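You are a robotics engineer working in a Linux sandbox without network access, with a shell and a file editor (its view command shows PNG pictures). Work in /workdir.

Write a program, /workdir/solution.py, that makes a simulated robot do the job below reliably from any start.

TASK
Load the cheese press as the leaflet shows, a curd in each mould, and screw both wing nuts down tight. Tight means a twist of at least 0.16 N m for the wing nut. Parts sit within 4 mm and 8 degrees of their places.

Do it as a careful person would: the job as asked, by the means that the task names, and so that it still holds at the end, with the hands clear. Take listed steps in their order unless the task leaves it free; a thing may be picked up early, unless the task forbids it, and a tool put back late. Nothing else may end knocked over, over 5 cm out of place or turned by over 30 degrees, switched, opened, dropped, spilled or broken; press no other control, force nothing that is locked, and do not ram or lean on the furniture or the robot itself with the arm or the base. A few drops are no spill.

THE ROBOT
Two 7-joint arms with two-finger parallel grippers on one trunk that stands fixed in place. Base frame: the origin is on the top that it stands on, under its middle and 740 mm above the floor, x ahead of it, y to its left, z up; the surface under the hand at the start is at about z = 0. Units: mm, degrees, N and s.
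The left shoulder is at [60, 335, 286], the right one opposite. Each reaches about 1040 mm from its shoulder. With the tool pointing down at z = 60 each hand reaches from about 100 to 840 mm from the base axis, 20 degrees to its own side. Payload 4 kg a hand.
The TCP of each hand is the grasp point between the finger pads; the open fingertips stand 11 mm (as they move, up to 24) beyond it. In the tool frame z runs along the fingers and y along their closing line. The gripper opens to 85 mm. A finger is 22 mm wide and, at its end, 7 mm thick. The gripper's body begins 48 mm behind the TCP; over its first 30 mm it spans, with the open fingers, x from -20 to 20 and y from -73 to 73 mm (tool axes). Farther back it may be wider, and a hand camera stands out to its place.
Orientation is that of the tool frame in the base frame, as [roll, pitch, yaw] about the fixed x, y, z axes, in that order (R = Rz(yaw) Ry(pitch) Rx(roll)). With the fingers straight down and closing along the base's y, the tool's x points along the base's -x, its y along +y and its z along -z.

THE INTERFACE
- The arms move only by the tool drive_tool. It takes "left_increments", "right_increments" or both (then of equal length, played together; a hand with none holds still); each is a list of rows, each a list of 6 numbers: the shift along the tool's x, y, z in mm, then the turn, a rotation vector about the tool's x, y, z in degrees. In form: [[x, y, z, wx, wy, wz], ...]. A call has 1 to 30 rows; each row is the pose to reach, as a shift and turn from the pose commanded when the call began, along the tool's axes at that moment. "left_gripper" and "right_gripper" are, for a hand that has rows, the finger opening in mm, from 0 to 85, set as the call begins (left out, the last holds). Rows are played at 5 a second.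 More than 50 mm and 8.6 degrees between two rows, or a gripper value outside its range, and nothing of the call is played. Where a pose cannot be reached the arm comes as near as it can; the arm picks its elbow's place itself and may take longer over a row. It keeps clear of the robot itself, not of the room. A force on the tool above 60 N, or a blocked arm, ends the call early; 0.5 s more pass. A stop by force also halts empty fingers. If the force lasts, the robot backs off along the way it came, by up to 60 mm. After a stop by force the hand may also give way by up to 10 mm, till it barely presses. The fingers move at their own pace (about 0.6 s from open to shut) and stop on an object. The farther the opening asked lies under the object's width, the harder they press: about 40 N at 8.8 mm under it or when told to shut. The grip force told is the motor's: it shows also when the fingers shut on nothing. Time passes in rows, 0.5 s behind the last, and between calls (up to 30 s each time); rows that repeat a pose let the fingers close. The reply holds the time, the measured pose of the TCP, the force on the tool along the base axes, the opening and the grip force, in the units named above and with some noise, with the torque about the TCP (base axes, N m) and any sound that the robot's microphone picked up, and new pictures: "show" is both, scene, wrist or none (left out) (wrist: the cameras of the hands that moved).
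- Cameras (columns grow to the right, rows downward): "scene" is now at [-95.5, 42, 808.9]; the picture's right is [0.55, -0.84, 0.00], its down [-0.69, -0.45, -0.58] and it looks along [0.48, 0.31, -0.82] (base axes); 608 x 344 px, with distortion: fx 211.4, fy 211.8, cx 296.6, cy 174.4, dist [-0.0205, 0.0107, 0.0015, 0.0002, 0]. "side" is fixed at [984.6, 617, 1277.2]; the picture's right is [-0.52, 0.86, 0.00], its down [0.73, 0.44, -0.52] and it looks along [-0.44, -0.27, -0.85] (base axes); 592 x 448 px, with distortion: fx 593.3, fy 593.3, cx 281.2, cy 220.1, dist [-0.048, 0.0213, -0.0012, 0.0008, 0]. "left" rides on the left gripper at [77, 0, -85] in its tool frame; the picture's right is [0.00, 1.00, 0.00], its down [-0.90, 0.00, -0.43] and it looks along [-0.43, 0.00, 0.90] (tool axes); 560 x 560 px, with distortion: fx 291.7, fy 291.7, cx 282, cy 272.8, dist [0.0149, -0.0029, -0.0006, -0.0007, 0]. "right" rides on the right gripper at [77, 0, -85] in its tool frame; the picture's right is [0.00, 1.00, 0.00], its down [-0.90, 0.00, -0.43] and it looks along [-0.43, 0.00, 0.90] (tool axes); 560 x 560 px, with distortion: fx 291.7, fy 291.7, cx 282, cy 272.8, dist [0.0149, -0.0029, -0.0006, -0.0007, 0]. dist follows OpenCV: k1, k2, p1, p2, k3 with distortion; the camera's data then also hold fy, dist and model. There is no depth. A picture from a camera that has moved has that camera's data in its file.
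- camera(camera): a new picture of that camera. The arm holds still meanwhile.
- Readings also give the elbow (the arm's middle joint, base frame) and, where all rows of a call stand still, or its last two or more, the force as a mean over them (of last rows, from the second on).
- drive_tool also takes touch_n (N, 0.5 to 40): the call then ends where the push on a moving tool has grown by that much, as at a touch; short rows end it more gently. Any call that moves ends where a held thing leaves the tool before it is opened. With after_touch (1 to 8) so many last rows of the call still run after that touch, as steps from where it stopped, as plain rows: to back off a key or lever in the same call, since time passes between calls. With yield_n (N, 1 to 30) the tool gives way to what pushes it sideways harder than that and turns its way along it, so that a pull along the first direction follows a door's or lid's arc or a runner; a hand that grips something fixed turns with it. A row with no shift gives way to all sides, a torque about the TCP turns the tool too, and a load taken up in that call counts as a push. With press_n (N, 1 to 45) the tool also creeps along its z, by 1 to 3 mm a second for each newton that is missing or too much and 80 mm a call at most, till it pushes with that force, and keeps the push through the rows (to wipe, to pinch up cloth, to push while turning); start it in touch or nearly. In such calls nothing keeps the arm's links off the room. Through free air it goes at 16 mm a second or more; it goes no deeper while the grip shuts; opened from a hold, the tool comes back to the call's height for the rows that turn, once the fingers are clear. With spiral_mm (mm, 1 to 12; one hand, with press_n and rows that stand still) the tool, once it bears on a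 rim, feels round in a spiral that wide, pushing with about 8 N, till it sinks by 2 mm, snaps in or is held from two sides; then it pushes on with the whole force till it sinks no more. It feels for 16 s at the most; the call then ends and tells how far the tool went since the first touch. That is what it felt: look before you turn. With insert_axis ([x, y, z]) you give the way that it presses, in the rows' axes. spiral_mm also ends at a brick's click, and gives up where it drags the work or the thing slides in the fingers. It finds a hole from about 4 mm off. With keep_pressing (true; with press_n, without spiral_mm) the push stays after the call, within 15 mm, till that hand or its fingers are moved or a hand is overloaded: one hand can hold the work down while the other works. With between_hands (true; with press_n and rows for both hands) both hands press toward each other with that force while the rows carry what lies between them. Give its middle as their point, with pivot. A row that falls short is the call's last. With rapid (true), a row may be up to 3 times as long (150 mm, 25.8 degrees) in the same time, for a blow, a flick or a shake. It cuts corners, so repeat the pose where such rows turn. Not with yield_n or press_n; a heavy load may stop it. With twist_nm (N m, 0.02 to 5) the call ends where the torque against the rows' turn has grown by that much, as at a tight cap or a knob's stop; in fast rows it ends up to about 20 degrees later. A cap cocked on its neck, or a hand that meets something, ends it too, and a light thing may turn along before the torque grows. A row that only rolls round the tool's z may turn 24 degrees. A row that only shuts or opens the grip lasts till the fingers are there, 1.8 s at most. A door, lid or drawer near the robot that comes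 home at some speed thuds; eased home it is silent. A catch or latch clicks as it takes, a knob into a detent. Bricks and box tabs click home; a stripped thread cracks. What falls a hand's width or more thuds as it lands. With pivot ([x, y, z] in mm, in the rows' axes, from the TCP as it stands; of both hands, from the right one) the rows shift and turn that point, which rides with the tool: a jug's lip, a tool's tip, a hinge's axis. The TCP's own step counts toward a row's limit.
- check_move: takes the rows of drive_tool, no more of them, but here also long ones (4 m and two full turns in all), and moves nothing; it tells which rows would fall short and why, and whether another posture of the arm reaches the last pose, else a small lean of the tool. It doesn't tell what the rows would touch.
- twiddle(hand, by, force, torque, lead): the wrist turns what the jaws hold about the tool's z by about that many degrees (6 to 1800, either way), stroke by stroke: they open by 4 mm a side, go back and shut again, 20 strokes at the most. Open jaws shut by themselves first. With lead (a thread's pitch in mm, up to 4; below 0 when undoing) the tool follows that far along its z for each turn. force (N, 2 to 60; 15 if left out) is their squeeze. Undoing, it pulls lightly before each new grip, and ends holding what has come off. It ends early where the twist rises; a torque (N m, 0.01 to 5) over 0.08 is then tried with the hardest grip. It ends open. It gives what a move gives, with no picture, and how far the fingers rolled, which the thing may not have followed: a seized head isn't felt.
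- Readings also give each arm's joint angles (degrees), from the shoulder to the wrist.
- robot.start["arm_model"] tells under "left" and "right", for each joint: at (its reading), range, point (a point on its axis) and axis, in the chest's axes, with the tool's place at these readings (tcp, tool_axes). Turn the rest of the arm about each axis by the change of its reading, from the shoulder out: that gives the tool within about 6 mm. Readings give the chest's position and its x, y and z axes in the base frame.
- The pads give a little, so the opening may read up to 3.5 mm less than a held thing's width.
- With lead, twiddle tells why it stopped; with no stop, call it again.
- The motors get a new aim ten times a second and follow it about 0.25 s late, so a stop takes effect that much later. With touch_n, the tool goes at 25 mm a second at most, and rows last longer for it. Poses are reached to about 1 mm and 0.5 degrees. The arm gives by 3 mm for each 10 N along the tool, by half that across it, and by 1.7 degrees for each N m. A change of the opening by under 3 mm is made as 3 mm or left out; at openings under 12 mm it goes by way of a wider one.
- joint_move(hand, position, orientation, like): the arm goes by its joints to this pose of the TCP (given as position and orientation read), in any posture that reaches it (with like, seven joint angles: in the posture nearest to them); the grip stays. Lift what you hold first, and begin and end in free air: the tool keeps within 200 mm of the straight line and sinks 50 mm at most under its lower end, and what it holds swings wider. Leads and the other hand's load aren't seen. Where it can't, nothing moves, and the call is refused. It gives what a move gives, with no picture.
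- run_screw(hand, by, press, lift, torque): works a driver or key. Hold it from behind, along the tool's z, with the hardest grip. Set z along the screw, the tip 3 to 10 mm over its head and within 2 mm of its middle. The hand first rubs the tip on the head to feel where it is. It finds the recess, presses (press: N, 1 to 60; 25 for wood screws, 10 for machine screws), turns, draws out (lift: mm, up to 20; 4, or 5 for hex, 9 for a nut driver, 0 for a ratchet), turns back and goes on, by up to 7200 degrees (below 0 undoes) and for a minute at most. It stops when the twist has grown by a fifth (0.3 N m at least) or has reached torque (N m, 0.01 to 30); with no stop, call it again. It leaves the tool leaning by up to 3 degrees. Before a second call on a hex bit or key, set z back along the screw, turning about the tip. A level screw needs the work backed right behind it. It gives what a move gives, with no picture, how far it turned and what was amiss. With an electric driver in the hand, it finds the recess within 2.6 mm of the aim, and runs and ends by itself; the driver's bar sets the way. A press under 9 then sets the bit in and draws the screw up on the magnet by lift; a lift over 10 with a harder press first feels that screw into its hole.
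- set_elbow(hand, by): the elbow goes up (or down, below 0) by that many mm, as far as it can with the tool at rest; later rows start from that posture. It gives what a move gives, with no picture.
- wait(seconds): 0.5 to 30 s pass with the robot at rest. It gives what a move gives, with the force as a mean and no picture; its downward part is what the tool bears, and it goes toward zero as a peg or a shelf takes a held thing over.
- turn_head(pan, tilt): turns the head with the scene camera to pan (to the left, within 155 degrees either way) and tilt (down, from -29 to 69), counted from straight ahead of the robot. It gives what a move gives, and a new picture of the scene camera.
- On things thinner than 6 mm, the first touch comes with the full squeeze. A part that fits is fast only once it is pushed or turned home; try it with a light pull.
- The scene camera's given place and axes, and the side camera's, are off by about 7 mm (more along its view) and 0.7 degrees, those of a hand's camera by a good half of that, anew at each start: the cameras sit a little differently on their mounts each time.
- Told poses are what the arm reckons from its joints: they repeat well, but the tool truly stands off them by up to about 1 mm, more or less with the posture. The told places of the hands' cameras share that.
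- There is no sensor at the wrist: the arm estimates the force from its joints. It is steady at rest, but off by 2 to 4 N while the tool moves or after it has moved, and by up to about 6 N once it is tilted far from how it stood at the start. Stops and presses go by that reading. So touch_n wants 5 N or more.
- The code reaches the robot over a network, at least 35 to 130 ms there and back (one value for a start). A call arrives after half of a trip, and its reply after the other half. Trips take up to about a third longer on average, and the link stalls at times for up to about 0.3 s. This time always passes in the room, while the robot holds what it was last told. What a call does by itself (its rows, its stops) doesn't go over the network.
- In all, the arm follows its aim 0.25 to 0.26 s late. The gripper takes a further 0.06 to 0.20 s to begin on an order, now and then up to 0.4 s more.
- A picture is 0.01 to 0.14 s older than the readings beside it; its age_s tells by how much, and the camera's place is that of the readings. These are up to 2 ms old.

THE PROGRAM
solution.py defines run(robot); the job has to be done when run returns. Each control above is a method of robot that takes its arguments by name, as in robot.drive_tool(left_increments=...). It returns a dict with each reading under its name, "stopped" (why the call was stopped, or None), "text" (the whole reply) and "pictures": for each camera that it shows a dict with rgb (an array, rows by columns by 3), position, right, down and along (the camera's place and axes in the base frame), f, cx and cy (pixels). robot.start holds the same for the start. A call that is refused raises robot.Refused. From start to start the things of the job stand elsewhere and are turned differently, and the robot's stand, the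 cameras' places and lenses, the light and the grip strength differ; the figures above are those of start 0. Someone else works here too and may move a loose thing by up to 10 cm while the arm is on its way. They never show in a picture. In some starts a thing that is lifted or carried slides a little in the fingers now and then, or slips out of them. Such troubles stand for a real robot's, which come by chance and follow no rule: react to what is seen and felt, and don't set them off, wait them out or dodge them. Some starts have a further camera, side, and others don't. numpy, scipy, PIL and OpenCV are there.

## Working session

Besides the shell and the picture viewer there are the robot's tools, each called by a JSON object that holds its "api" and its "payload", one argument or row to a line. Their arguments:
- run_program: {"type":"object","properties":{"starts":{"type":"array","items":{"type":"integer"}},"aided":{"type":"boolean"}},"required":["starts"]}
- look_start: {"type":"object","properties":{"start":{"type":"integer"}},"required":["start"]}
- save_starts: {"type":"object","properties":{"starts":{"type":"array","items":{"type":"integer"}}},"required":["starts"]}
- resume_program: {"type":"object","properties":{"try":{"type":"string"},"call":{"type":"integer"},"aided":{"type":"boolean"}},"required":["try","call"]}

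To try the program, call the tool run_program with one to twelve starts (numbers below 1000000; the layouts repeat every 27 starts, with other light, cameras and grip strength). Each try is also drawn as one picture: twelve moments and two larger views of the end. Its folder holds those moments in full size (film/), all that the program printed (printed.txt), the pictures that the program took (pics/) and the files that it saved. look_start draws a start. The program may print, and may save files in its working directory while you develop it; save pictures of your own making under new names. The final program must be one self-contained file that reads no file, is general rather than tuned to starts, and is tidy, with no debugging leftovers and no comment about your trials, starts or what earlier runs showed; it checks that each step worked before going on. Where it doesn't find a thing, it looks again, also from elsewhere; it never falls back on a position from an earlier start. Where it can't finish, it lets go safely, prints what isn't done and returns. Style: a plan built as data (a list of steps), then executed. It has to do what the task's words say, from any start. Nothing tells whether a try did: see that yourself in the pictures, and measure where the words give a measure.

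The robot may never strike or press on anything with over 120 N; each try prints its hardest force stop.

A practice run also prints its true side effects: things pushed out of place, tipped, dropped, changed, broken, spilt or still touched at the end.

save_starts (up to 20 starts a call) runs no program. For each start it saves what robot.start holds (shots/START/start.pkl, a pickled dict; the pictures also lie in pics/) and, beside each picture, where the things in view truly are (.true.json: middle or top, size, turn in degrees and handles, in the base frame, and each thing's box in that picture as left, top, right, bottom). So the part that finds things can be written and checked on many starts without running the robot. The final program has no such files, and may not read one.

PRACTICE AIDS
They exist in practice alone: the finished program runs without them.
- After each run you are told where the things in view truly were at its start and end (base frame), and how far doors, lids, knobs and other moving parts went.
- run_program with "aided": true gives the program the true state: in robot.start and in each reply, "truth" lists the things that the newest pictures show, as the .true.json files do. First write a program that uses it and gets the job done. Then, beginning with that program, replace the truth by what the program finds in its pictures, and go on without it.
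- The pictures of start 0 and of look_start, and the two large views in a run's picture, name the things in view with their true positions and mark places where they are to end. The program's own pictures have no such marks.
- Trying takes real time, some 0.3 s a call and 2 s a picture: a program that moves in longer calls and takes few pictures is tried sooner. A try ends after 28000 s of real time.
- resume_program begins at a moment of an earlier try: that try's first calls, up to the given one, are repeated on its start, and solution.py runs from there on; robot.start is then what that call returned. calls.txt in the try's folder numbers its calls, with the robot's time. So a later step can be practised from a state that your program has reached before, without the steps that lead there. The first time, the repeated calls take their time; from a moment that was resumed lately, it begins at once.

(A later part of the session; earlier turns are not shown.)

```bash
cd /workdir && cat src/h_job.py
```

```text
# ---------------------------------------------------------------- handling the parts

# How a part may have moved in the fingers, on its way or in a try that failed: mm ahead, mm down, degrees round the
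# pads, and by how much that has to fit the picture better than no move.
SLID = [*[(0, down, 0, 0.1) for down in (3, 6, 9, 12)], *[(ahead, 0, 0, 0.2) for ahead in (-8, -4, 4, 8)]]
BUMPED = [*[(0, down, 0, 0.18) for down in (-4, 4, 8)], *[(ahead, 0, 0, 0.08) for ahead in (-3, 3)]]
SWUNG = [(0, 0, angle, 0.08) for angle in (-18, -12, -6, 6, 12, 18)]
# Where a part is offered to its place, one try after the other: mm ahead and mm sideways.
OFFERS = [(0, 0), (0, 0), (1.8, 0), (-1.8, 0), (0, 1.8), (0, -1.8)]
# A part that bears on a rim is rubbed once round a circle of these radii and then in a spiral back to the middle.
RUBS = (2.8, 4.0)
SPIRAL = np.minimum(np.linspace(2, 0, 28), 1)[:, None] * level(30 * np.arange(28))


def seen_in_hand(load, view, moves):
    """The pose of a held part in the tool's axes, as the hand's camera shows it."""
    close = view.from_tool()
    axes = np.array([np.cross(close.up, [0, 1, 0]), [0, 1, 0], -close.up]).T
    overhang = np.sign(load.middle[1]) * (abs(load.middle[1]) > 20)     # a part held by its edge sags as it slides
    play, pivot = 0.18 if load.kind.radius < 50 else FIXED, (load.kind.radius / 100) ** 2
    tries = []
    for ahead, down, angle, handicap in [(0, 0, 0, 0), *moves]:
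        pose = nudged(load.pose, load.middle, np.r_[axes @ [ahead, 0, down], axes @ [overhang * down / 2, 0, 0]])
        pads = min(load.middle[2], 12) * UP
        seen = replace(load, pose=nudged(pose, pads, np.array([0, 0, 0, 0, angle, 0])))
        slack = (FIXED, 0.3, 3) if down else (3 if ahead else play, 0.3, FIXED)
        fit([seen], [close], (), (*slack, 1 if overhang else FIXED, 2 if angle else pivot, FIXED), (8, 5, 3, 2), axes=axes)
        if not handicap or np.abs(seen.corners - load.corners).max() > 1.5:
            tries.append(replace(seen, score=seen.score - handicap))
    return max(tries, key=merit).pose


class Hands(Bench):
    """Picks parts up, sets them down and fits them."""

    def holding(self):
        arm, hold = self.working, self.grasp.hold
        return arm.grips() and min(0.65 * hold.width - 0.5, hold.shut + 3) < arm.width < hold.width + 4

    def lower(self, goal, touch=7.0, slowly=0.0):
        """Goes down to the goal, feeling its way, the first stretch slowly. Returns how far over it the hand was stopped."""
        arm, height = self.working, np.inf
        while height - arm.aim[2, 3] > 1.5:
            height = arm.aim[2, 3]
            between = shifted(goal, max(0, height - slowly - goal[2, 3]) * UP)
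            stopped = arm.play(straight(arm.aim, between, 1.25) + straight(between, goal, 5), touch_n=touch)
            if stopped and self.grasp and not self.holding():
                raise Dropped("it slipped out of the fingers")
            if not stopped or arm.aim[2, 3] < goal[2, 3] + 1:
                break
        return arm.aim[2, 3] - goal[2, 3]

    def approach(self, grasp):
        """Hovers over the part and looks at it twice on the way. Returns the grasp for the part as it is seen."""
        arm, part, views = grasp.arm, grasp.part, []
        self.travel(arm, self.planner.lookout(grasp), grasp.opening)
        for next_height in (HOVER, grasp.depth):
            views.append(self.look())
            before = part.pose
            if self.scene.refine(part, views[-1:], (8, 5, 3, 2)):
                self.scene.refine(part, views)
                grasp = grasp.following(before)
            else:
                part.pose = before
                self.miss(part)
            arm.move(shifted(grasp.pose, next_height * UP), 20)
        return grasp

    def pick(self, grasp):
        """Grips the part."""
        arm, grasp = grasp.arm, self.approach(grasp)
        if self.vouched is grasp.part:
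            self.vouched = None
        arm.settle()
        soft = grasp.part.kind is CURD
        if self.lower(shifted(grasp.pose, -2 * soft * UP)) < 2.5:
            arm.settle()
            (arm.grip_softly if soft else arm.grip)(grasp.hold.shut)
            self.grasp = grasp
            if self.holding():
                return self.scene.things.remove(grasp.part)
            self.grasp = None
            arm.grip(grasp.opening)
        self.planner.shun(arm, grasp.pose)
        arm.move(shifted(grasp.pose, HOVER * UP), 15)
        self.doubt(grasp.part)
        raise Trouble("the fingers did not get hold of it")

    def let_go(self, lift, way=UP):
        """Opens the fingers, notes where the part was left and draws straight back."""
        arm, grasp = self.working, self.grasp
        grasp.part.pose = arm.pose @ grasp.held
        self.scene.things.append(grasp.part)
        self.grasp = None
        arm.grip(grasp.release)
        arm.play(straight(arm.aim, shifted(arm.aim, lift * way), 12))

    def set_down(self, goal):
        """Sets the held part on the table."""
        part = self.grasp.part
        self.travel(self.working, shifted(goal, LIFT * UP))
        self.lower(goal)
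        self.let_go(HOVER)
        if part.tilt < 50:
            part.pose = part.kind.resting(UPRIGHT, *part.middle[:2], bearing(part.pose[:3, 0]))

    def lift(self):
        """Lifts the gripped part clear of what it lies on."""
        arm = self.working
        arm.play(straight(arm.aim, shifted(arm.aim, LIFT * UP), 10))
        if not self.holding():
            raise Dropped("it slipped out of the fingers")

    def drag(self, move):
        """Draws the held part over the table, or tips it till it falls over."""
        arm, part = self.working, self.grasp.part
        arm.play(straight(arm.aim, move @ arm.aim, 8, 2), touch_n=12)
        self.let_go(HOVER, move[:3, 2])
        if move[2, 2] < 0.9:
            self.astray = part

    def take_aim(self, step, goal, moves):
        """Hovers where the held part is seen to be in line with its place. Returns the pose at which it is in."""
        arm, grasp = self.working, self.grasp
        for _ in range(3):
            if not self.holding():
                raise Dropped("it slipped out of the fingers")
            view = self.look()
            if step.kind is not SPRING:     # a coil looks the same at any depth in the fingers
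                grasp.held = seen_in_hand(grasp.load, view, moves)
                view.load = [Thing(step.kind, view.tool @ grasp.held)]
            if not self.scene.fit_press([view], self.scene.placed[step.onto]):
                self.miss(self.scene.placed["base"])
            goal, before = self.planner.aimed(step, grasp, goal), goal
            if np.linalg.norm(goal[:3, 3] - before[:3, 3]) < 2.2 and angle_between(goal[:3, :3], before[:3, :3]) < 1.5:
                break
            arm.move(shifted(goal, step.over * UP), 10)
        return goal

    def insert(self, step, goal):
        """Brings the held part over its place, works it in and lets go."""
        arm = self.working
        self.travel(arm, shifted(goal, step.over * UP))
        for number, (ahead, sideways) in enumerate(OFFERS if step.kind is NUT else OFFERS[:4]):
            may_swing = step.kind is BAR or (number and step.kind is not NUT)
            goal = self.take_aim(step, goal, (BUMPED if number else SLID) + (SWUNG if may_swing else []))
            heading = heading_and_lean(goal)[0]
            went_in = self.offer(step, shifted(goal, ahead * level(heading) + sideways * level(heading + 90)))
            held_fast = not went_in and arm.play(straight(arm.aim, shifted(goal, step.over * UP), 5), touch_n=15)
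            if went_in or held_fast:
                return self.let_go(goal[2, 3] + step.over + 15 - arm.aim[2, 3])
        raise Trouble("it would not go in")

    def offer(self, step, goal):
        """One try at getting the part in. Returns whether it is in, or may have fallen in."""
        try:
            if self.lower(shifted(goal, (step.entry - step.fall + 5) * UP)) < 1:
                self.working.settle()
            return self.start_thread(goal) if step.kind is NUT else self.feel_in(step, goal)
        except Dropped:
            return not self.holding()

    def feel_in(self, step, goal):
        """Lowers the part, and rubs it round wherever it is held up. Returns whether it came down to its place."""
        short, radii, doubt = self.lower(goal, slowly=10), list(RUBS), step.snug
        while radii and (doubt or short >= step.give):
            self.working.follow(shifted(goal, max(0, short - 1.5) * UP + radii[0] * SPIRAL))
            short, before, doubt = self.lower(goal, step.push, slowly=5), short, False
            if before - short < 5:
                radii.pop(0)
        return short < step.give

    def start_thread(self, goal):
        """Sets the nut on the rod, gives it most of a turn and tries it with a light pull."""
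        arm = self.working
        self.lower(shifted(goal, -4 * UP), 5, slowly=9)
        start, axis = arm.aim, (arm.aim @ self.grasp.held)[:3, 3]
        turns = np.arange(7.5, START_TURN + 1, 7.5)
        arm.play([nudged(start, axis, np.r_[np.zeros(5), -angle]) for angle in turns], press_n=5)
        eased, forces = shifted(arm.aim, 1.5 * UP), []
        for lift in (0, 3.5, 5.5, 7.5):
            arm.play([shifted(eased, lift * UP)], rest=3)
            forces.append(arm.reading("ft_force")[2])
            if forces[0] - forces[-1] > 7:
                arm.play([eased])
                return True
        arm.play(arm.arc(arm.aim, shifted(start, 7 * UP)))
        return False

    def run_down(self, nut, bottom):
        """Screws the nut down stroke by stroke, with the fingers astride its hub. Returns whether it came tight."""
        place = np.r_[nut.pose[:2, 3], ROD_TOP + 1 + fingertip(STRADDLE)]
        arm, start = self.planner.turning_start(place, self.working)

        def hand():
            return wrap(start - 140 - heading_and_lean(arm.aim)[0]) + 140

        def wings():
            return (start - bearing(nut.pose[:3, 0]) + 10) % 180 - 10

        if arm is not self.working or np.linalg.norm(arm.aim[:2, 3] - place[:2]) > 10:
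            self.travel(arm, tool_pose(place + 40 * UP, start - wings()), CLEAR_OF_WINGS)
        arm.move(tool_pose(place, start - hand()), 10, CLEAR_OF_WINGS)
        tight = False
        for _ in range(18):
            arm.aim = tool_pose(place, start - hand())
            arm.roll(wings() - hand(), 22)
            arm.grip(STRADDLE)
            stopped = arm.roll(STROKE - wings(), 20 if nut.pose[2, 3] > bottom + 2.7 else 8, twist_nm=0.35)
            twist = self.twist_on() if stopped else 0
            turned = hand() - WING_PLAY - wings()
            nut.pose = nudged(nut.pose, nut.middle, np.r_[0, 0, -PITCH * turned / 360, 0, 0, -turned])
            if twist > TIGHT:
                arm.roll(-10, 5, rest=3)
                tight = twist - arm.reading("wrist_torque")[2] > 2 * LEAST_TWIST
            arm.grip(CLEAR_OF_WINGS)
            if tight:
                break
        arm.move(shifted(arm.aim, 45 * UP), 15)
        return tight

    def twist_on(self):
        """Turns on in small steps till the twist at rest says that the nut is tight. Returns that twist."""
        arm = self.working
        for _ in range(16):
            if arm.reading("wrist_torque")[2] > TIGHT:
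                break
            arm.roll(1.5, 1.5, rest=3)
        return arm.reading("wrist_torque")[2]

    def empty_hand(self):
        """Sets down what the working hand still holds after a trouble."""
        for _ in range(3):
            if self.grasp and self.holding():
                with suppress(Trouble):
                    self.set_down(self.planner.anywhere(self.grasp))
        if self.grasp and self.holding():
            with suppress(Dropped):
                self.lower(shifted(self.working.aim, -hand_over_table(self.working.aim, self.grasp.release) * UP))
                self.let_go(HOVER)
        if self.grasp:
            self.working.grip(self.grasp.release)
            self.grasp = None


# ---------------------------------------------------------------- carrying out the plan

ATTEMPTS = 20


class Job(Hands):
    """Carries out the steps of a plan and checks each of them."""

    def __init__(self, robot, plan):
        super().__init__(robot)
        self.plan, self.done = plan, set()

    @property
    def pending(self):
        return [step for step in self.plan if step not in self.done]

    def carry_out(self):
        self.survey()
        actions, attempts = {"fit": self.fit_part, "tighten": self.tighten}, dict.fromkeys(self.plan, 0)
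        while self.pending:
            step = self.pending[0]
            attempts[step] += 1
            if attempts[step] > ATTEMPTS:
                raise Trouble(f"no way was found to {step}")
            try:
                if self.astray:
                    self.track_down(self.astray)
                if actions[step.action](step):
                    self.done.add(step)
                    self.vouched = None
            except Lost:
                raise
            except Trouble as trouble:
                print(f"{step}: {trouble}")
                self.empty_hand()

    def fit_part(self, step):
        """Takes a part to its place, or else to a spot from which it can be taken there. Returns whether it is in place."""
        if len(self.scene.of(step.kind)) < step.kind.count:
            self.scene.things.append(self.find(step.kind, self.working.aim[:3, 3] * [1, 1, 0]))
            self.scene.lay_flat(self.scene.things[-1])
        option = self.planner.choose(step, self.scene.loose(step.kind))
        if not option:
            self.planner.shunned.clear()
            for part in self.scene.loose(step.kind):
                self.track_down(part)
            raise Trouble("no hand can take it as it lies")
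        self.pick(option.grasp)
        if option.dragged:
            self.drag(option.goal @ inverse(option.grasp.pose))
            return False
        self.lift()
        if not option.final:
            self.set_down(option.goal)
            return False
        self.insert(step, option.goal)
        self.shake_down(step, option)
        if not self.in_place(step, option.grasp.part):
            raise Trouble("it does not sit at its place")
        self.scene.placed[step.name] = option.grasp.part
        return True

    def shake_down(self, step, option):
        """Jogs a part that may hang on the rods between the open fingers, till it is seen to be down."""
        arm, over = self.working, self.working.aim
        for reach in step.jogs:
            if self.seated(step, option.grasp.part, [self.look()]).score > 1.2 * step.sure:
                break
            astride = self.planner.aimed(step, option.grasp, option.goal)
            arm.move(shifted(astride, (over[2, 3] - astride[2, 3]) * UP), 10)
            self.lower(shifted(astride, -4 * UP))
            arm.play(shifted(arm.aim, reach * np.sin(np.linspace(0, 4 * np.pi, 29))[:, None] * arm.aim[:3, 1]))
            arm.play(straight(arm.aim, shifted(arm.aim, (over[2, 3] - arm.aim[2, 3]) * UP), 12))

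    def tighten(self, step):
        """Screws a nut down. Returns whether it is down and tight; a nut that has come off is fitted anew."""
        nut = self.scene.placed[step.name]
        if self.run_down(nut, step.z):
            return nut.pose[2, 3] < step.z + 2 or self.in_place(step, nut)
        if not self.in_place(step, nut):
            del self.scene.placed[step.name]
            self.done = {other for other in self.done if other.name != step.name}
        raise Trouble("it does not come tight")

    def seated(self, step, part, views):
        """The part, fitted to the views as if it sat at its place."""
        self.scene.fit_press(views, self.scene.placed["base"])
        seen = Thing(part.kind, pose_of(self.planner.seat(step)[:3, 3], turn(bearing(part.pose[:3, 0]) * UP)))
        fit([seen], views, self.scene.besides(part), on_level(3, 10))
        return seen

    def near_place(self, step, part):
        seat = Thing(part.kind, self.planner.seat(step))
        return (np.linalg.norm(part.middle[:2] - seat.middle[:2]) < 4 and part.tilt < 8
                and abs(part.corners[:, 2].max() - seat.corners[:, 2].max()) < 3)

    def in_place(self, step, part):
        """Looks where the part has ended up, from more sides where one leaves a doubt. Returns whether it is in place."""
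        views, others = [self.look()], self.scene.besides(part)
        seen = self.seated(step, part, views)
        if seen.score < step.sure or not self.near_place(step, seen):
            views += self.views_of(seen.middle, 2)
            seen = self.seated(step, part, views)
        if seen.score < step.sure:
            askew = right_way_round(rock(seen, views, others), views, others)
            boxed_in = step.kind is CURD and askew.middle[2] < seen.middle[2] + 4      # it has no room to lean
            seen = askew if askew.score > seen.score + 0.15 and not boxed_in else seen
        part.pose = seen.pose
        if seen.score < 0.7 * step.sure:
            self.track_down(part)
        if not self.near_place(step, part):
            return False
        part.pose = pose_of([*part.middle[:2], self.planner.seat(step)[2, 3]], turn(bearing(part.pose[:3, 0]) * UP))
        return True


def run(robot):
    job = Job(robot, PLAN)
    try:
        job.carry_out()
        print("The press is loaded and both wing nuts are tight.")
    except Exception as trouble:
        print(f"Stopped: {trouble}. Not done: {', '.join(map(str, job.pending))}.")
    with suppress(Trouble):
        job.empty_hand()
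        job.park()
```

```bash
cd /workdir && sed -n 1,420p src/f_plan.py
```

```text
# ---------------------------------------------------------------- the job as data

@dataclass(frozen=True, eq=False)
class Step:
    """What is done with a part, and where that leaves it on the thing that an earlier step has set."""
    action: str
    name: str
    kind: Kind
    onto: str
    x: float            # along the thing it goes onto
    z: float            # the part's underside over that thing's
    entry: float = 0.0  # how far over its place it first meets what guides it
    fall: float = 1.0   # how far over its place it is let go; below 0 it is pressed in lightly
    give: float = 2.5   # how much higher than that the hand may come to rest
    push: float = 6.0   # the force with which it is pushed on after it was held up
    jogs: tuple = ()    # how far the open fingers go to and fro, try by try, to shake it down if it hangs
    sure: float = 0.6   # the share of its edges that shows at a glance that it is in place

    def __str__(self):
        return f"{self.action} the {self.name}"

    @property
    def snug(self):
        """Whether the part can perch on a low rim without that being felt."""
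        return self.fall < 0

    @property
    def over(self):
        """The height over the point of letting go from which the part is lowered."""
        return self.entry - self.fall + 25


PLAN = [
    Step("fit", "tray", TRAY, "base", 0, 35, entry=9, fall=-1.5, give=6.5, sure=0.65),
    Step("fit", "first mould", MOULD, "tray", -MOULD_X, 4, entry=5, fall=-1.5, give=3.7),
    Step("fit", "second mould", MOULD, "tray", MOULD_X, 4, entry=5, fall=-1.5, give=3.7),
    Step("fit", "first curd", CURD, "first mould", 0, 4, entry=66, fall=34.5, sure=0.4),
    Step("fit", "second curd", CURD, "second mould", 0, 4, entry=66, fall=34.5, sure=0.4),
    Step("fit", "first follower", FOLLOWER, "first mould", 0, 58, entry=12),
    Step("fit", "second follower", FOLLOWER, "second mould", 0, 58, entry=12),
    Step("fit", "bar", BAR, "base", 0, 141, entry=76, fall=18.5, give=12, push=12, jogs=(7.5, 9, 9, 11, 11)),
    Step("fit", "first spring", SPRING, "base", -ROD_X, 161, entry=56, give=16),
    Step("fit", "second spring", SPRING, "base", ROD_X, 161, entry=56, give=16),
    Step("fit", "first washer", WASHER, "base", -ROD_X, 201, entry=16, give=7, sure=0.7),
    Step("fit", "second washer", WASHER, "base", ROD_X, 201, entry=16, give=7, sure=0.7),
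    Step("fit", "first wing nut", NUT, "base", -ROD_X, ROD_TOP - 1, entry=1, sure=0.45),
    Step("tighten", "first wing nut", NUT, "base", -ROD_X, 209, sure=0.45),
    Step("fit", "second wing nut", NUT, "base", ROD_X, ROD_TOP - 1, entry=1, sure=0.45),
    Step("tighten", "second wing nut", NUT, "base", ROD_X, 209, sure=0.45),
]


@dataclass(frozen=True)
class Hold:
    """The pads close to `shut` on a part this wide, between two heights along its axis."""
    width: float
    shut: float
    low: float
    high: float
    lean: float = 65.0          # how far the hand may lean against the part's axis as it fits it
    sides: tuple = (0.0,)       # how far beside the part's axis the pads meet


UPRIGHT_HOLDS = {
    TRAY: Hold(2.7, 0, 7, 20, 25, (43.6, -43.6)),
    MOULD: Hold(58, 51, 45, 70, 35),
    CURD: Hold(48, 42.5, 35, 54, 25),
    FOLLOWER: Hold(24, 14, 21, 44, 35),
    BAR: Hold(36, 26, 3, 20, 45),
    SPRING: Hold(18, 8, 20, 40),
    WASHER: Hold(28, 18, 1.2, 8, 45),
    NUT: Hold(19, 9, 1.5, 12.5, 4),
}
LYING_HOLDS = {
    MOULD: Hold(58, 51, 30, 46, 0),
    CURD: Hold(48, 42.5, 21, 37, 0),
    FOLLOWER: Hold(24, 14, 24, 38, 0),
    SPRING: Hold(18, 8, 16, 32),
    WASHER: Hold(28, 18, 0, 8, 0),
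    NUT: Hold(48, 38, 11, 27, 0),
}
SELF_RIGHTING = {MOULD: 15, CURD: 15, FOLLOWER: 30, WASHER: 30}
PITCH, START_TURN, STROKE, WING_PLAY = 1.5, 270.0, 208.0, 28.0
LEAST_TWIST, TIGHT = 0.16, 0.45
STRADDLE, CLEAR_OF_WINGS = 25.0, 62.0


# ---------------------------------------------------------------- planning

FIRST_LOOK, HOVER, LIFT, SAG = 120.0, 55.0, 25.0, 10.0
PADS = 18
CAMERA = np.array([[77, 0, -85], [-0.43, 0, 0.9]])
LEANS = (0, 12, -12, 24, -24, -35, 35, 45, -45, 55, 62)


def hand_balls(opening):
    """Balls (x, y, z, radius) that cover the hand, in the tool's axes; the first PADS are the fingertips."""
    y, tip = opening / 2, fingertip(opening)
    pads = [(x, y + 3.5, tip - z, 3.5) for x in (-7.5, 0, 7.5) for z in (3.5, 11, 19)]
    finger = [(x, *ball) for x in (-5, 5) for ball in
              [(y + 8, tip - 29, 8), (y + 18, tip - 45, 12), (y / 2 + 36, tip / 2 - 58, 16), (53, -66, 18)]]
    finger += [(x, y / 2 + 12, tip / 2 - 60, 8) for x in (-12, 12)]
    body = [(0, y, -70, 22) for y in (-18, 18)] + [(0, 0, -100, 38), (0, 0, -130, 38)]
    body += [(0, 0, z, 47) for z in (-165, -205, -250, -300)]
    body += [(48, 0, -100, 16), (72, 0, -92, 20), (87, 0, -92, 20), (-38, 0, -90, 20), (-38, 0, -106, 20)]
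    body += [(x, y, -146, 20) for x in (45, 70) for y in (-28, 0, 28)]
    mirror = np.array([1, -1, 1, 1])
    return np.r_[pads, pads * mirror, finger, finger * mirror, body]


def hand_over_table(pose, opening):
    """How far the hand could still go down."""
    balls = hand_balls(opening)
    return (carry(pose, balls[:, :3])[:, 2] - balls[:, 3] - np.where(np.arange(len(balls)) < PADS, 0.5, 3.5)).min()


def pad_place(lean, low, high, width):
    """Where the TCP is, ahead and up from a part's axis, when leaning pads cover it best from low to high."""
    x, z = np.meshgrid(np.linspace(-11, 11, 12), fingertip(width) - np.linspace(0, 30, 31))
    c, s = np.cos(np.radians(lean)), np.sin(np.radians(lean))
    ahead, up = x * c + z * s, x * s - z * c
    height = low - up.min()
    return -ahead[height + up <= high].mean(), height


def lying_grip(part, point, heading, lean, width):
    """Where the TCP is when the pads cover this point of a lying part."""
    low = max(point[2] - 9, part.corners[:, 2].min() + 1.2)
    forward, height = pad_place(lean, low, max(2 * point[2] - low, low + 2), width)
    return np.r_[(point + forward * level(heading))[:2], height]


@dataclass
class Grasp:
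    arm: Arm
    part: Thing
    pose: np.ndarray
    held: np.ndarray        # the part's pose in the tool's axes
    hold: Hold
    opening: float
    cost: float = 0.0

    @property
    def lean(self):
        """The tool's lean when the part stands upright."""
        return float(np.degrees(np.arctan2(self.held[0, 2], -self.held[2, 2])))

    @property
    def load(self):
        """The part, with its place told in the tool's axes."""
        return Thing(self.part.kind, self.held)

    @property
    def release(self):
        return max(15, self.hold.width + 9)

    @property
    def depth(self):
        """From how high the fingers go down beside the part."""
        return self.part.corners[:, 2].max() - self.pose[2, 3] + fingertip(self.opening) + 10

    def following(self, before):
        """The grasp for the part as it is seen now, planned when it was thought to lie at `before`."""
        old, new = replace(self.part, pose=before), self.part
        pointer = 2 if 50 < new.tilt < 150 else 0
        yaw = wrap(bearing(new.pose[:3, pointer]) - bearing(before[:3, pointer])) if pointer or new.kind.period else 0
        if np.linalg.norm(new.middle - old.middle) > 6 or abs(yaw) > 12 or old.axis @ new.axis < 0.97:
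            raise Trouble("it lies otherwise than was thought")
        return replace(self, pose=nudged(self.pose, old.middle, np.r_[new.middle - old.middle, 0, 0, yaw]))


@dataclass
class Carry:
    """A grasp, and the tool pose at which the part is then let go: at its place if final, else on the table."""
    grasp: Grasp
    goal: np.ndarray
    cost: float
    final: bool
    dragged: bool = False


def cheapest(options):
    return min(filter(None, options), key=lambda option: option.cost, default=None)


@contextmanager
def supposing(thing, pose):
    before, thing.pose = thing.pose, pose
    try:
        yield
    finally:
        thing.pose = before


class Planner:
    """Finds grasps, places and ways that the arms can reach without touching anything."""

    def __init__(self, scene, arms):
        self.scene, self.arms, self.shunned = scene, arms, []

    def shun(self, arm, pose):
        self.shunned.append((arm, pose))

    def balls(self, arm, poses, opening):
        hand = hand_balls(opening)
        wrist, elbow = arm.wrist(poses), arm.posture(poses)[1]
        forearm = wrist[:, None] + np.linspace(0.2, 1, 5)[:, None] * (elbow - wrist)[:, None]
        upper_arm = elbow[:, None] + np.array([[0.22], [0.44]]) * (arm.shoulder - elbow)[:, None]
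        centres = np.einsum("nij,mj->nmi", poses[:, :3, :3], hand[:, :3]) + poses[:, None, :3, 3]
        return np.concatenate([centres, forearm, upper_arm], 1), np.r_[hand[:, 3], 48, 48, 51, 56, 64, 62, 60]

    def room(self, arm, poses, opening, ignore=(), load=None, ignore_pads=(), margin=0.0):
        """For each pose, how far the hand and its load stay from everything beyond the least that they need."""
        poses = np.asarray(poses)
        centres, radii = self.balls(arm, poses.reshape(-1, 4, 4), opening)
        needs = radii + np.where(np.arange(len(radii)) < PADS, 0.3, 3.0)
        if load is not None:
            points, flat = carry(load.pose, load.kind.feelers), poses.reshape(-1, 4, 4)
            centres = np.concatenate([centres, np.einsum("nij,mj->nmi", flat[:, :3, :3], points) + flat[:, None, :3, 3]], 1)
            needs = np.r_[needs, np.zeros(len(points))]
        room = (centres[..., 2] - needs).min(1) - margin
        low, high = centres.min(1) - 90, centres.max(1) + 90
        for thing in self.scene.besides(*ignore):
            corners = thing.corners
            near = np.flatnonzero(((low < corners.max(0)) & (high > corners.min(0))).all(1))
            first, extra = (PADS, -4) if thing in ignore_pads else (0, 5 if thing in self.scene.robot else margin)
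            if len(near):
                gaps = thing.distance(centres[near, first:], 90.0) - needs[first:] - extra
                room[near] = np.minimum(room[near], gaps.min(1))
        for other in self.arms:
            if other is not arm:
                parked = other.parking[None]
                theirs, their_radii = self.balls(other, parked, 85)
                upper_arm = other.shoulder + np.linspace(0, 1, 8)[:, None] * (other.posture(parked)[1][0] - other.shoulder)
                theirs = np.r_[theirs[0, their_radii > 15], upper_arm]
                their_radii = np.r_[their_radii[their_radii > 15], np.full(8, 55)]
                big = np.flatnonzero(needs > 15)
                gaps = np.linalg.norm(centres[:, big, None] - theirs, axis=-1) - needs[big, None] - their_radii - 15
                room = np.minimum(room, gaps.min((1, 2)))
        return np.minimum(room, 40).reshape(poses.shape[:-2])

    def rate(self, arm, poses, opening, lifts, **options):
        """What it costs to come straight down onto each pose; infinite where that can't be done."""
        columns = shifted(poses[:, None], np.array(lifts, float)[:, None] * UP)
        ease = arm.ease(columns).min(1)
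        across = np.maximum(0, arm.posture(poses)[0][:, 0] - 72) / 12
        cost = np.where(ease > 0, np.maximum(0, 25 - ease) / 12 + across, np.inf)
        able = np.flatnonzero(ease > 0)
        if len(able):
            room = self.room(arm, columns[able], opening, **options)
            cost[able] += np.where(room.min(1) > 0, np.maximum(0, 7 - room[:, 1:].min(1)) / 5, np.inf)
        for other, pose in self.shunned:
            if other is arm:
                alike = (np.einsum("nij,ij->n", poses[:, :3, :3], pose[:3, :3]) > 2.8)
                cost += 2.5 * (alike & (np.linalg.norm(poses[:, :2, 3] - pose[:2, 3], axis=1) < 25))
        return cost

    def grasp_at(self, arm, part, heading, lean, spot):
        """The grasp with this heading and lean; the closing fingers set the part square to them."""
        ahead, closing = level(heading), level(heading - 90)
        square = swing(part.axis, unit(part.axis - closing * (part.axis @ closing)))
        pose = nudged(part.pose, carry(part.pose, part.kind.middle + [*spot, 0]), np.r_[0, 0, 0, square])
        pressed_down = max(0, part.middle[2] - carry(pose, part.kind.middle)[2])
        slant = np.degrees(np.arctan2(pose[:3, 2] @ ahead, pose[2, 2]))
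        if part.tilt < 50:
            hold = UPRIGHT_HOLDS[part.kind]
            forward, height = pad_place(lean + slant, hold.low, hold.high, hold.width)
            position = carry(pose, [*spot, height]) + forward * np.cross(pose[:3, 2], closing)
        else:
            hold = LYING_HOLDS[part.kind]
            position = lying_grip(part, carry(pose, [0, 0, (hold.low + hold.high) / 2]), heading, lean, hold.width)
        tool = tool_pose(position, heading, lean)
        return Grasp(arm, part, tool, inverse(tool) @ pose, hold, min(85, hold.width + (20 if part.kind is TRAY else 15)),
                     (np.linalg.norm(square) / 8) ** 2 + pressed_down)

    def headings(self, part):
        if part.kind.period and part.tilt < 50:
            return bearing(part.pose[:3, 0]) + np.array([0, 180])
        around = bearing(part.axis) + np.arange(0, 360, 15)
        return around[np.abs(level(around - 90) @ part.axis) < 0.15]

    def grasps(self, arm, part, leans=LEANS, along=0.0):
        """All grasps of this part that the arm can take, so far along it from its middle."""
        holds = UPRIGHT_HOLDS if part.tilt < 50 else LYING_HOLDS
        if part.kind not in holds or np.linalg.norm(part.middle - arm.shoulder) > 1050:
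            return []
        ways = [part, part.reversed()] if part.kind.reversible and part.tilt >= 50 else [part]
        grasps = []
        for way in ways:
            for heading in self.headings(way):
                slant = np.degrees(np.arctan2(way.axis @ level(heading), way.axis[2])) if way.tilt < 50 else 0
                grasps += [replace(self.grasp_at(arm, way, heading, lean - slant, (along, side)), part=part)
                           for lean in leans for side in holds[part.kind].sides]
        return self.affordable(grasps, part)

    def rough_grasps(self, arm, part):
        """The grasps of a toppled part by its outline, from any side. They serve to take it out into the open."""
        grasps = []
        for twist in range(0, 360, 30) if part.tilt >= 50 or part.kind is NUT else ():
            heading = bearing(part.axis if 30 < part.tilt < 150 else part.pose[:3, 1]) + twist
            across = (part.corners - part.middle) @ level(heading - 90)
            width, middle = np.ptp(across), part.middle + (across.min() + across.max()) / 2 * level(heading - 90)
            hold, options = Hold(width, width - 5 if part.kind is CURD else 0, 0, 0, 0), []
            for lean, ahead in product(LEANS[:9], (0, -4, 4)) if width < 76 else ():
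                tool = tool_pose(lying_grip(part, middle + ahead * level(heading), heading, lean, width), heading, lean)
                cost = (4 if twist % 90 else 1.5) + abs(ahead) / 4
                options.append(Grasp(arm, part, tool, inverse(tool) @ part.pose, hold, min(85, width + 15), cost))
            grasps += self.affordable(options, part)
        return grasps

    def affordable(self, grasps, part):
        """Adds to each grasp what its pose costs, and narrows the opening where room is scarce."""
        if not grasps:
            return []
        arm, hold, opening = grasps[0].arm, grasps[0].hold, grasps[0].opening
        poses = np.array([grasp.pose for grasp in grasps])
        cost = self.rate(arm, poses, opening, (0, 6, 15, 32, HOVER), ignore_pads=[part])
        tight = np.flatnonzero(np.isinf(cost))
        if len(tight):
            cost[tight] = 1 + self.rate(arm, poses[tight], hold.width + 7, (0, 6, 15, 32, HOVER), ignore_pads=[part])
        able = np.flatnonzero(np.isfinite(cost))
        if len(able):
            cost[able[self.room(arm, poses[able], hold.width, ignore_pads=[part]) < 0]] = np.inf
        return [replace(grasp, opening=hold.width + 7 if i in tight else opening,
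                        cost=grasp.cost + cost[i] + (heading_and_lean(grasp.pose)[1] / 40) ** 2 + 2 * arm.blind)
                for i, grasp in enumerate(grasps) if np.isfinite(cost[i])]

    def seat(self, step):
        """The pose that the step's part is to take."""
        under = self.scene.placed[step.onto].pose
        return pose_of(carry(under, [step.x, 0, step.z]), turn(bearing(under[:3, 0]) * UP))

    def seatings(self, step, grasp, part):
        """The tool poses that set the held part at its place, with their costs, the best first."""
        if abs(grasp.lean) > grasp.hold.lean:
            return []
        arm, seat = grasp.arm, shifted(self.seat(step), step.fall * UP)
        yaws = np.arange(0, 360, 180 if step.kind in LONG_PARTS else 10)
        poses = np.array([seat @ pose_of(rotation=turn(yaw * UP)) @ inverse(grasp.held) for yaw in yaws])
        cost = self.rate(arm, poses, grasp.release, np.r_[0, np.arange(8, step.over, 16), step.over], ignore=[part])
        if step.kind is NUT:
            cost += [0 if np.isfinite(c) and self.can_turn(arm, pose, START_TURN) else np.inf for pose, c in zip(poses, cost)]
        cost += ((grasp.lean - 8) / 35) ** 2 + 7 * arm.blind
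        return [(cost[i], poses[i]) for i in np.argsort(cost) if np.isfinite(cost[i])]

    def aimed(self, step, grasp, like):
        """The tool pose nearest to a planned one that sets the part, as it is held now, at its place."""
        seat = shifted(self.seat(step), step.fall * UP)
        yaw = bearing((like @ grasp.held)[:3, 0]) - bearing(seat[:3, 0])
        if step.kind in LONG_PARTS:
            yaw = 180 * round(yaw / 180)
        return seat @ pose_of(rotation=turn(yaw * UP)) @ inverse(grasp.held)

    def can_turn(self, arm, pose, by):
        """Whether the hand can turn this far clockwise from the pose, within the wrist's range."""
        turned = np.array([pose @ pose_of(rotation=turn(angle * UP)) for angle in np.linspace(0, by, 13)])
        return arm.ease(turned).min() > 0 and self.room(arm, turned, CLEAR_OF_WINGS, self.scene.of(NUT)).min() > 0

    def turning_start(self, place, first):
        """An arm that can work a nut at this place, and the heading at which its strokes begin."""
        for arm in sorted(self.arms, key=lambda arm: arm is not first):
            start = bearing(place - arm.shoulder) + 140
            if self.can_turn(arm, tool_pose(place, start), 280):
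                return arm, start
        raise Trouble("no arm can turn the nut")

    def headroom(self, arm, pose, opening, most):
        """How far the hand can go straight up from the pose, up to the given height."""
        lifts = np.linspace(0, max(most, 0), 13)
        poses = shifted(pose, lifts[:, None] * UP)
        room, ease = self.room(arm, poses, opening), arm.ease(poses)
        free = (room > min(2, room[0]) - 1) & (ease > min(3, ease[0]) - 1)
        return lifts[np.cumprod(free).sum() - 1]

    def lookout(self, grasp):
        """The pose high over a grasp from which its part is first looked at."""
        arm = grasp.arm
        for height in np.arange(self.headroom(arm, grasp.pose, grasp.opening, FIRST_LOOK), HOVER, -25):
            with suppress(Blocked):
                return self.route(arm, arm.parking, shifted(grasp.pose, height * UP), grasp.opening)[-1]
        return shifted(grasp.pose, HOVER * UP)

    def viewpoints(self, point, first, height):
        """Arms and tool poses at this height whose cameras look at the point, the handiest first."""
        options = []
        for arm in (arm for arm in self.arms if not arm.blind):
            poses = np.array([tool_pose(np.zeros(3), heading, lean) for heading in range(0, 360, 20) for lean in (0, 20, 45)])
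            camera, along = poses[:, :3, :3] @ CAMERA[0], poses[:, :3, :3] @ CAMERA[1]
            poses[:, :3, 3] = point - camera + along * ((height + camera[:, 2] - point[2]) / along[:, 2])[:, None]
            for pose, cost in zip(poses, self.rate(arm, poses, 85, (-15, 0, 15))):
                if np.isfinite(cost):
                    options.append((cost + self.travel(arm, arm.aim, pose) + (arm is not first), arm, pose))
        return [option[1:] for option in sorted(options, key=lambda option: option[0])]

    def direct(self, step, part, arms=None, leans=LEANS):
        """The best way to take the part straight to its place, or None."""
        best = None
        for arm in arms or self.arms:
            known = {}
            for grasp in sorted(self.grasps(arm, part, leans), key=lambda grasp: grasp.cost):
                if best and grasp.cost > best.cost:
                    break
                key = (round(grasp.lean), *np.round(grasp.held[:3, 3]))
                if key not in known:
                    known[key] = self.seatings(step, grasp, part)
                if known[key]:
                    cost, goal = min(((cost + self.travel(arm, grasp.pose, goal), goal) for cost, goal in known[key]),
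                                     key=lambda option: option[0])
                    best = cheapest([best, Carry(grasp, goal, grasp.cost + cost, True)])
        return best

    def travel(self, arm, start, end):
        a, b = arm.polar(start), arm.polar(end)
        return np.linalg.norm(end[:2, 3] - start[:2, 3]) / 800 + abs(a[3] - b[3]) / 500

    def free_spots(self, part):
        """Places on the bare table with room for the part and a hand."""
        x, y = np.meshgrid(np.arange(150, 900, 30), np.arange(-750, 750, 30))
        spots = np.r_[np.c_[x.ravel(), y.ravel(), np.full(x.size, 4)], [[*part.middle[:2], 4]]]
        gaps = self.elbow_room(spots, part) - min(part.kind.radius, 50)
```

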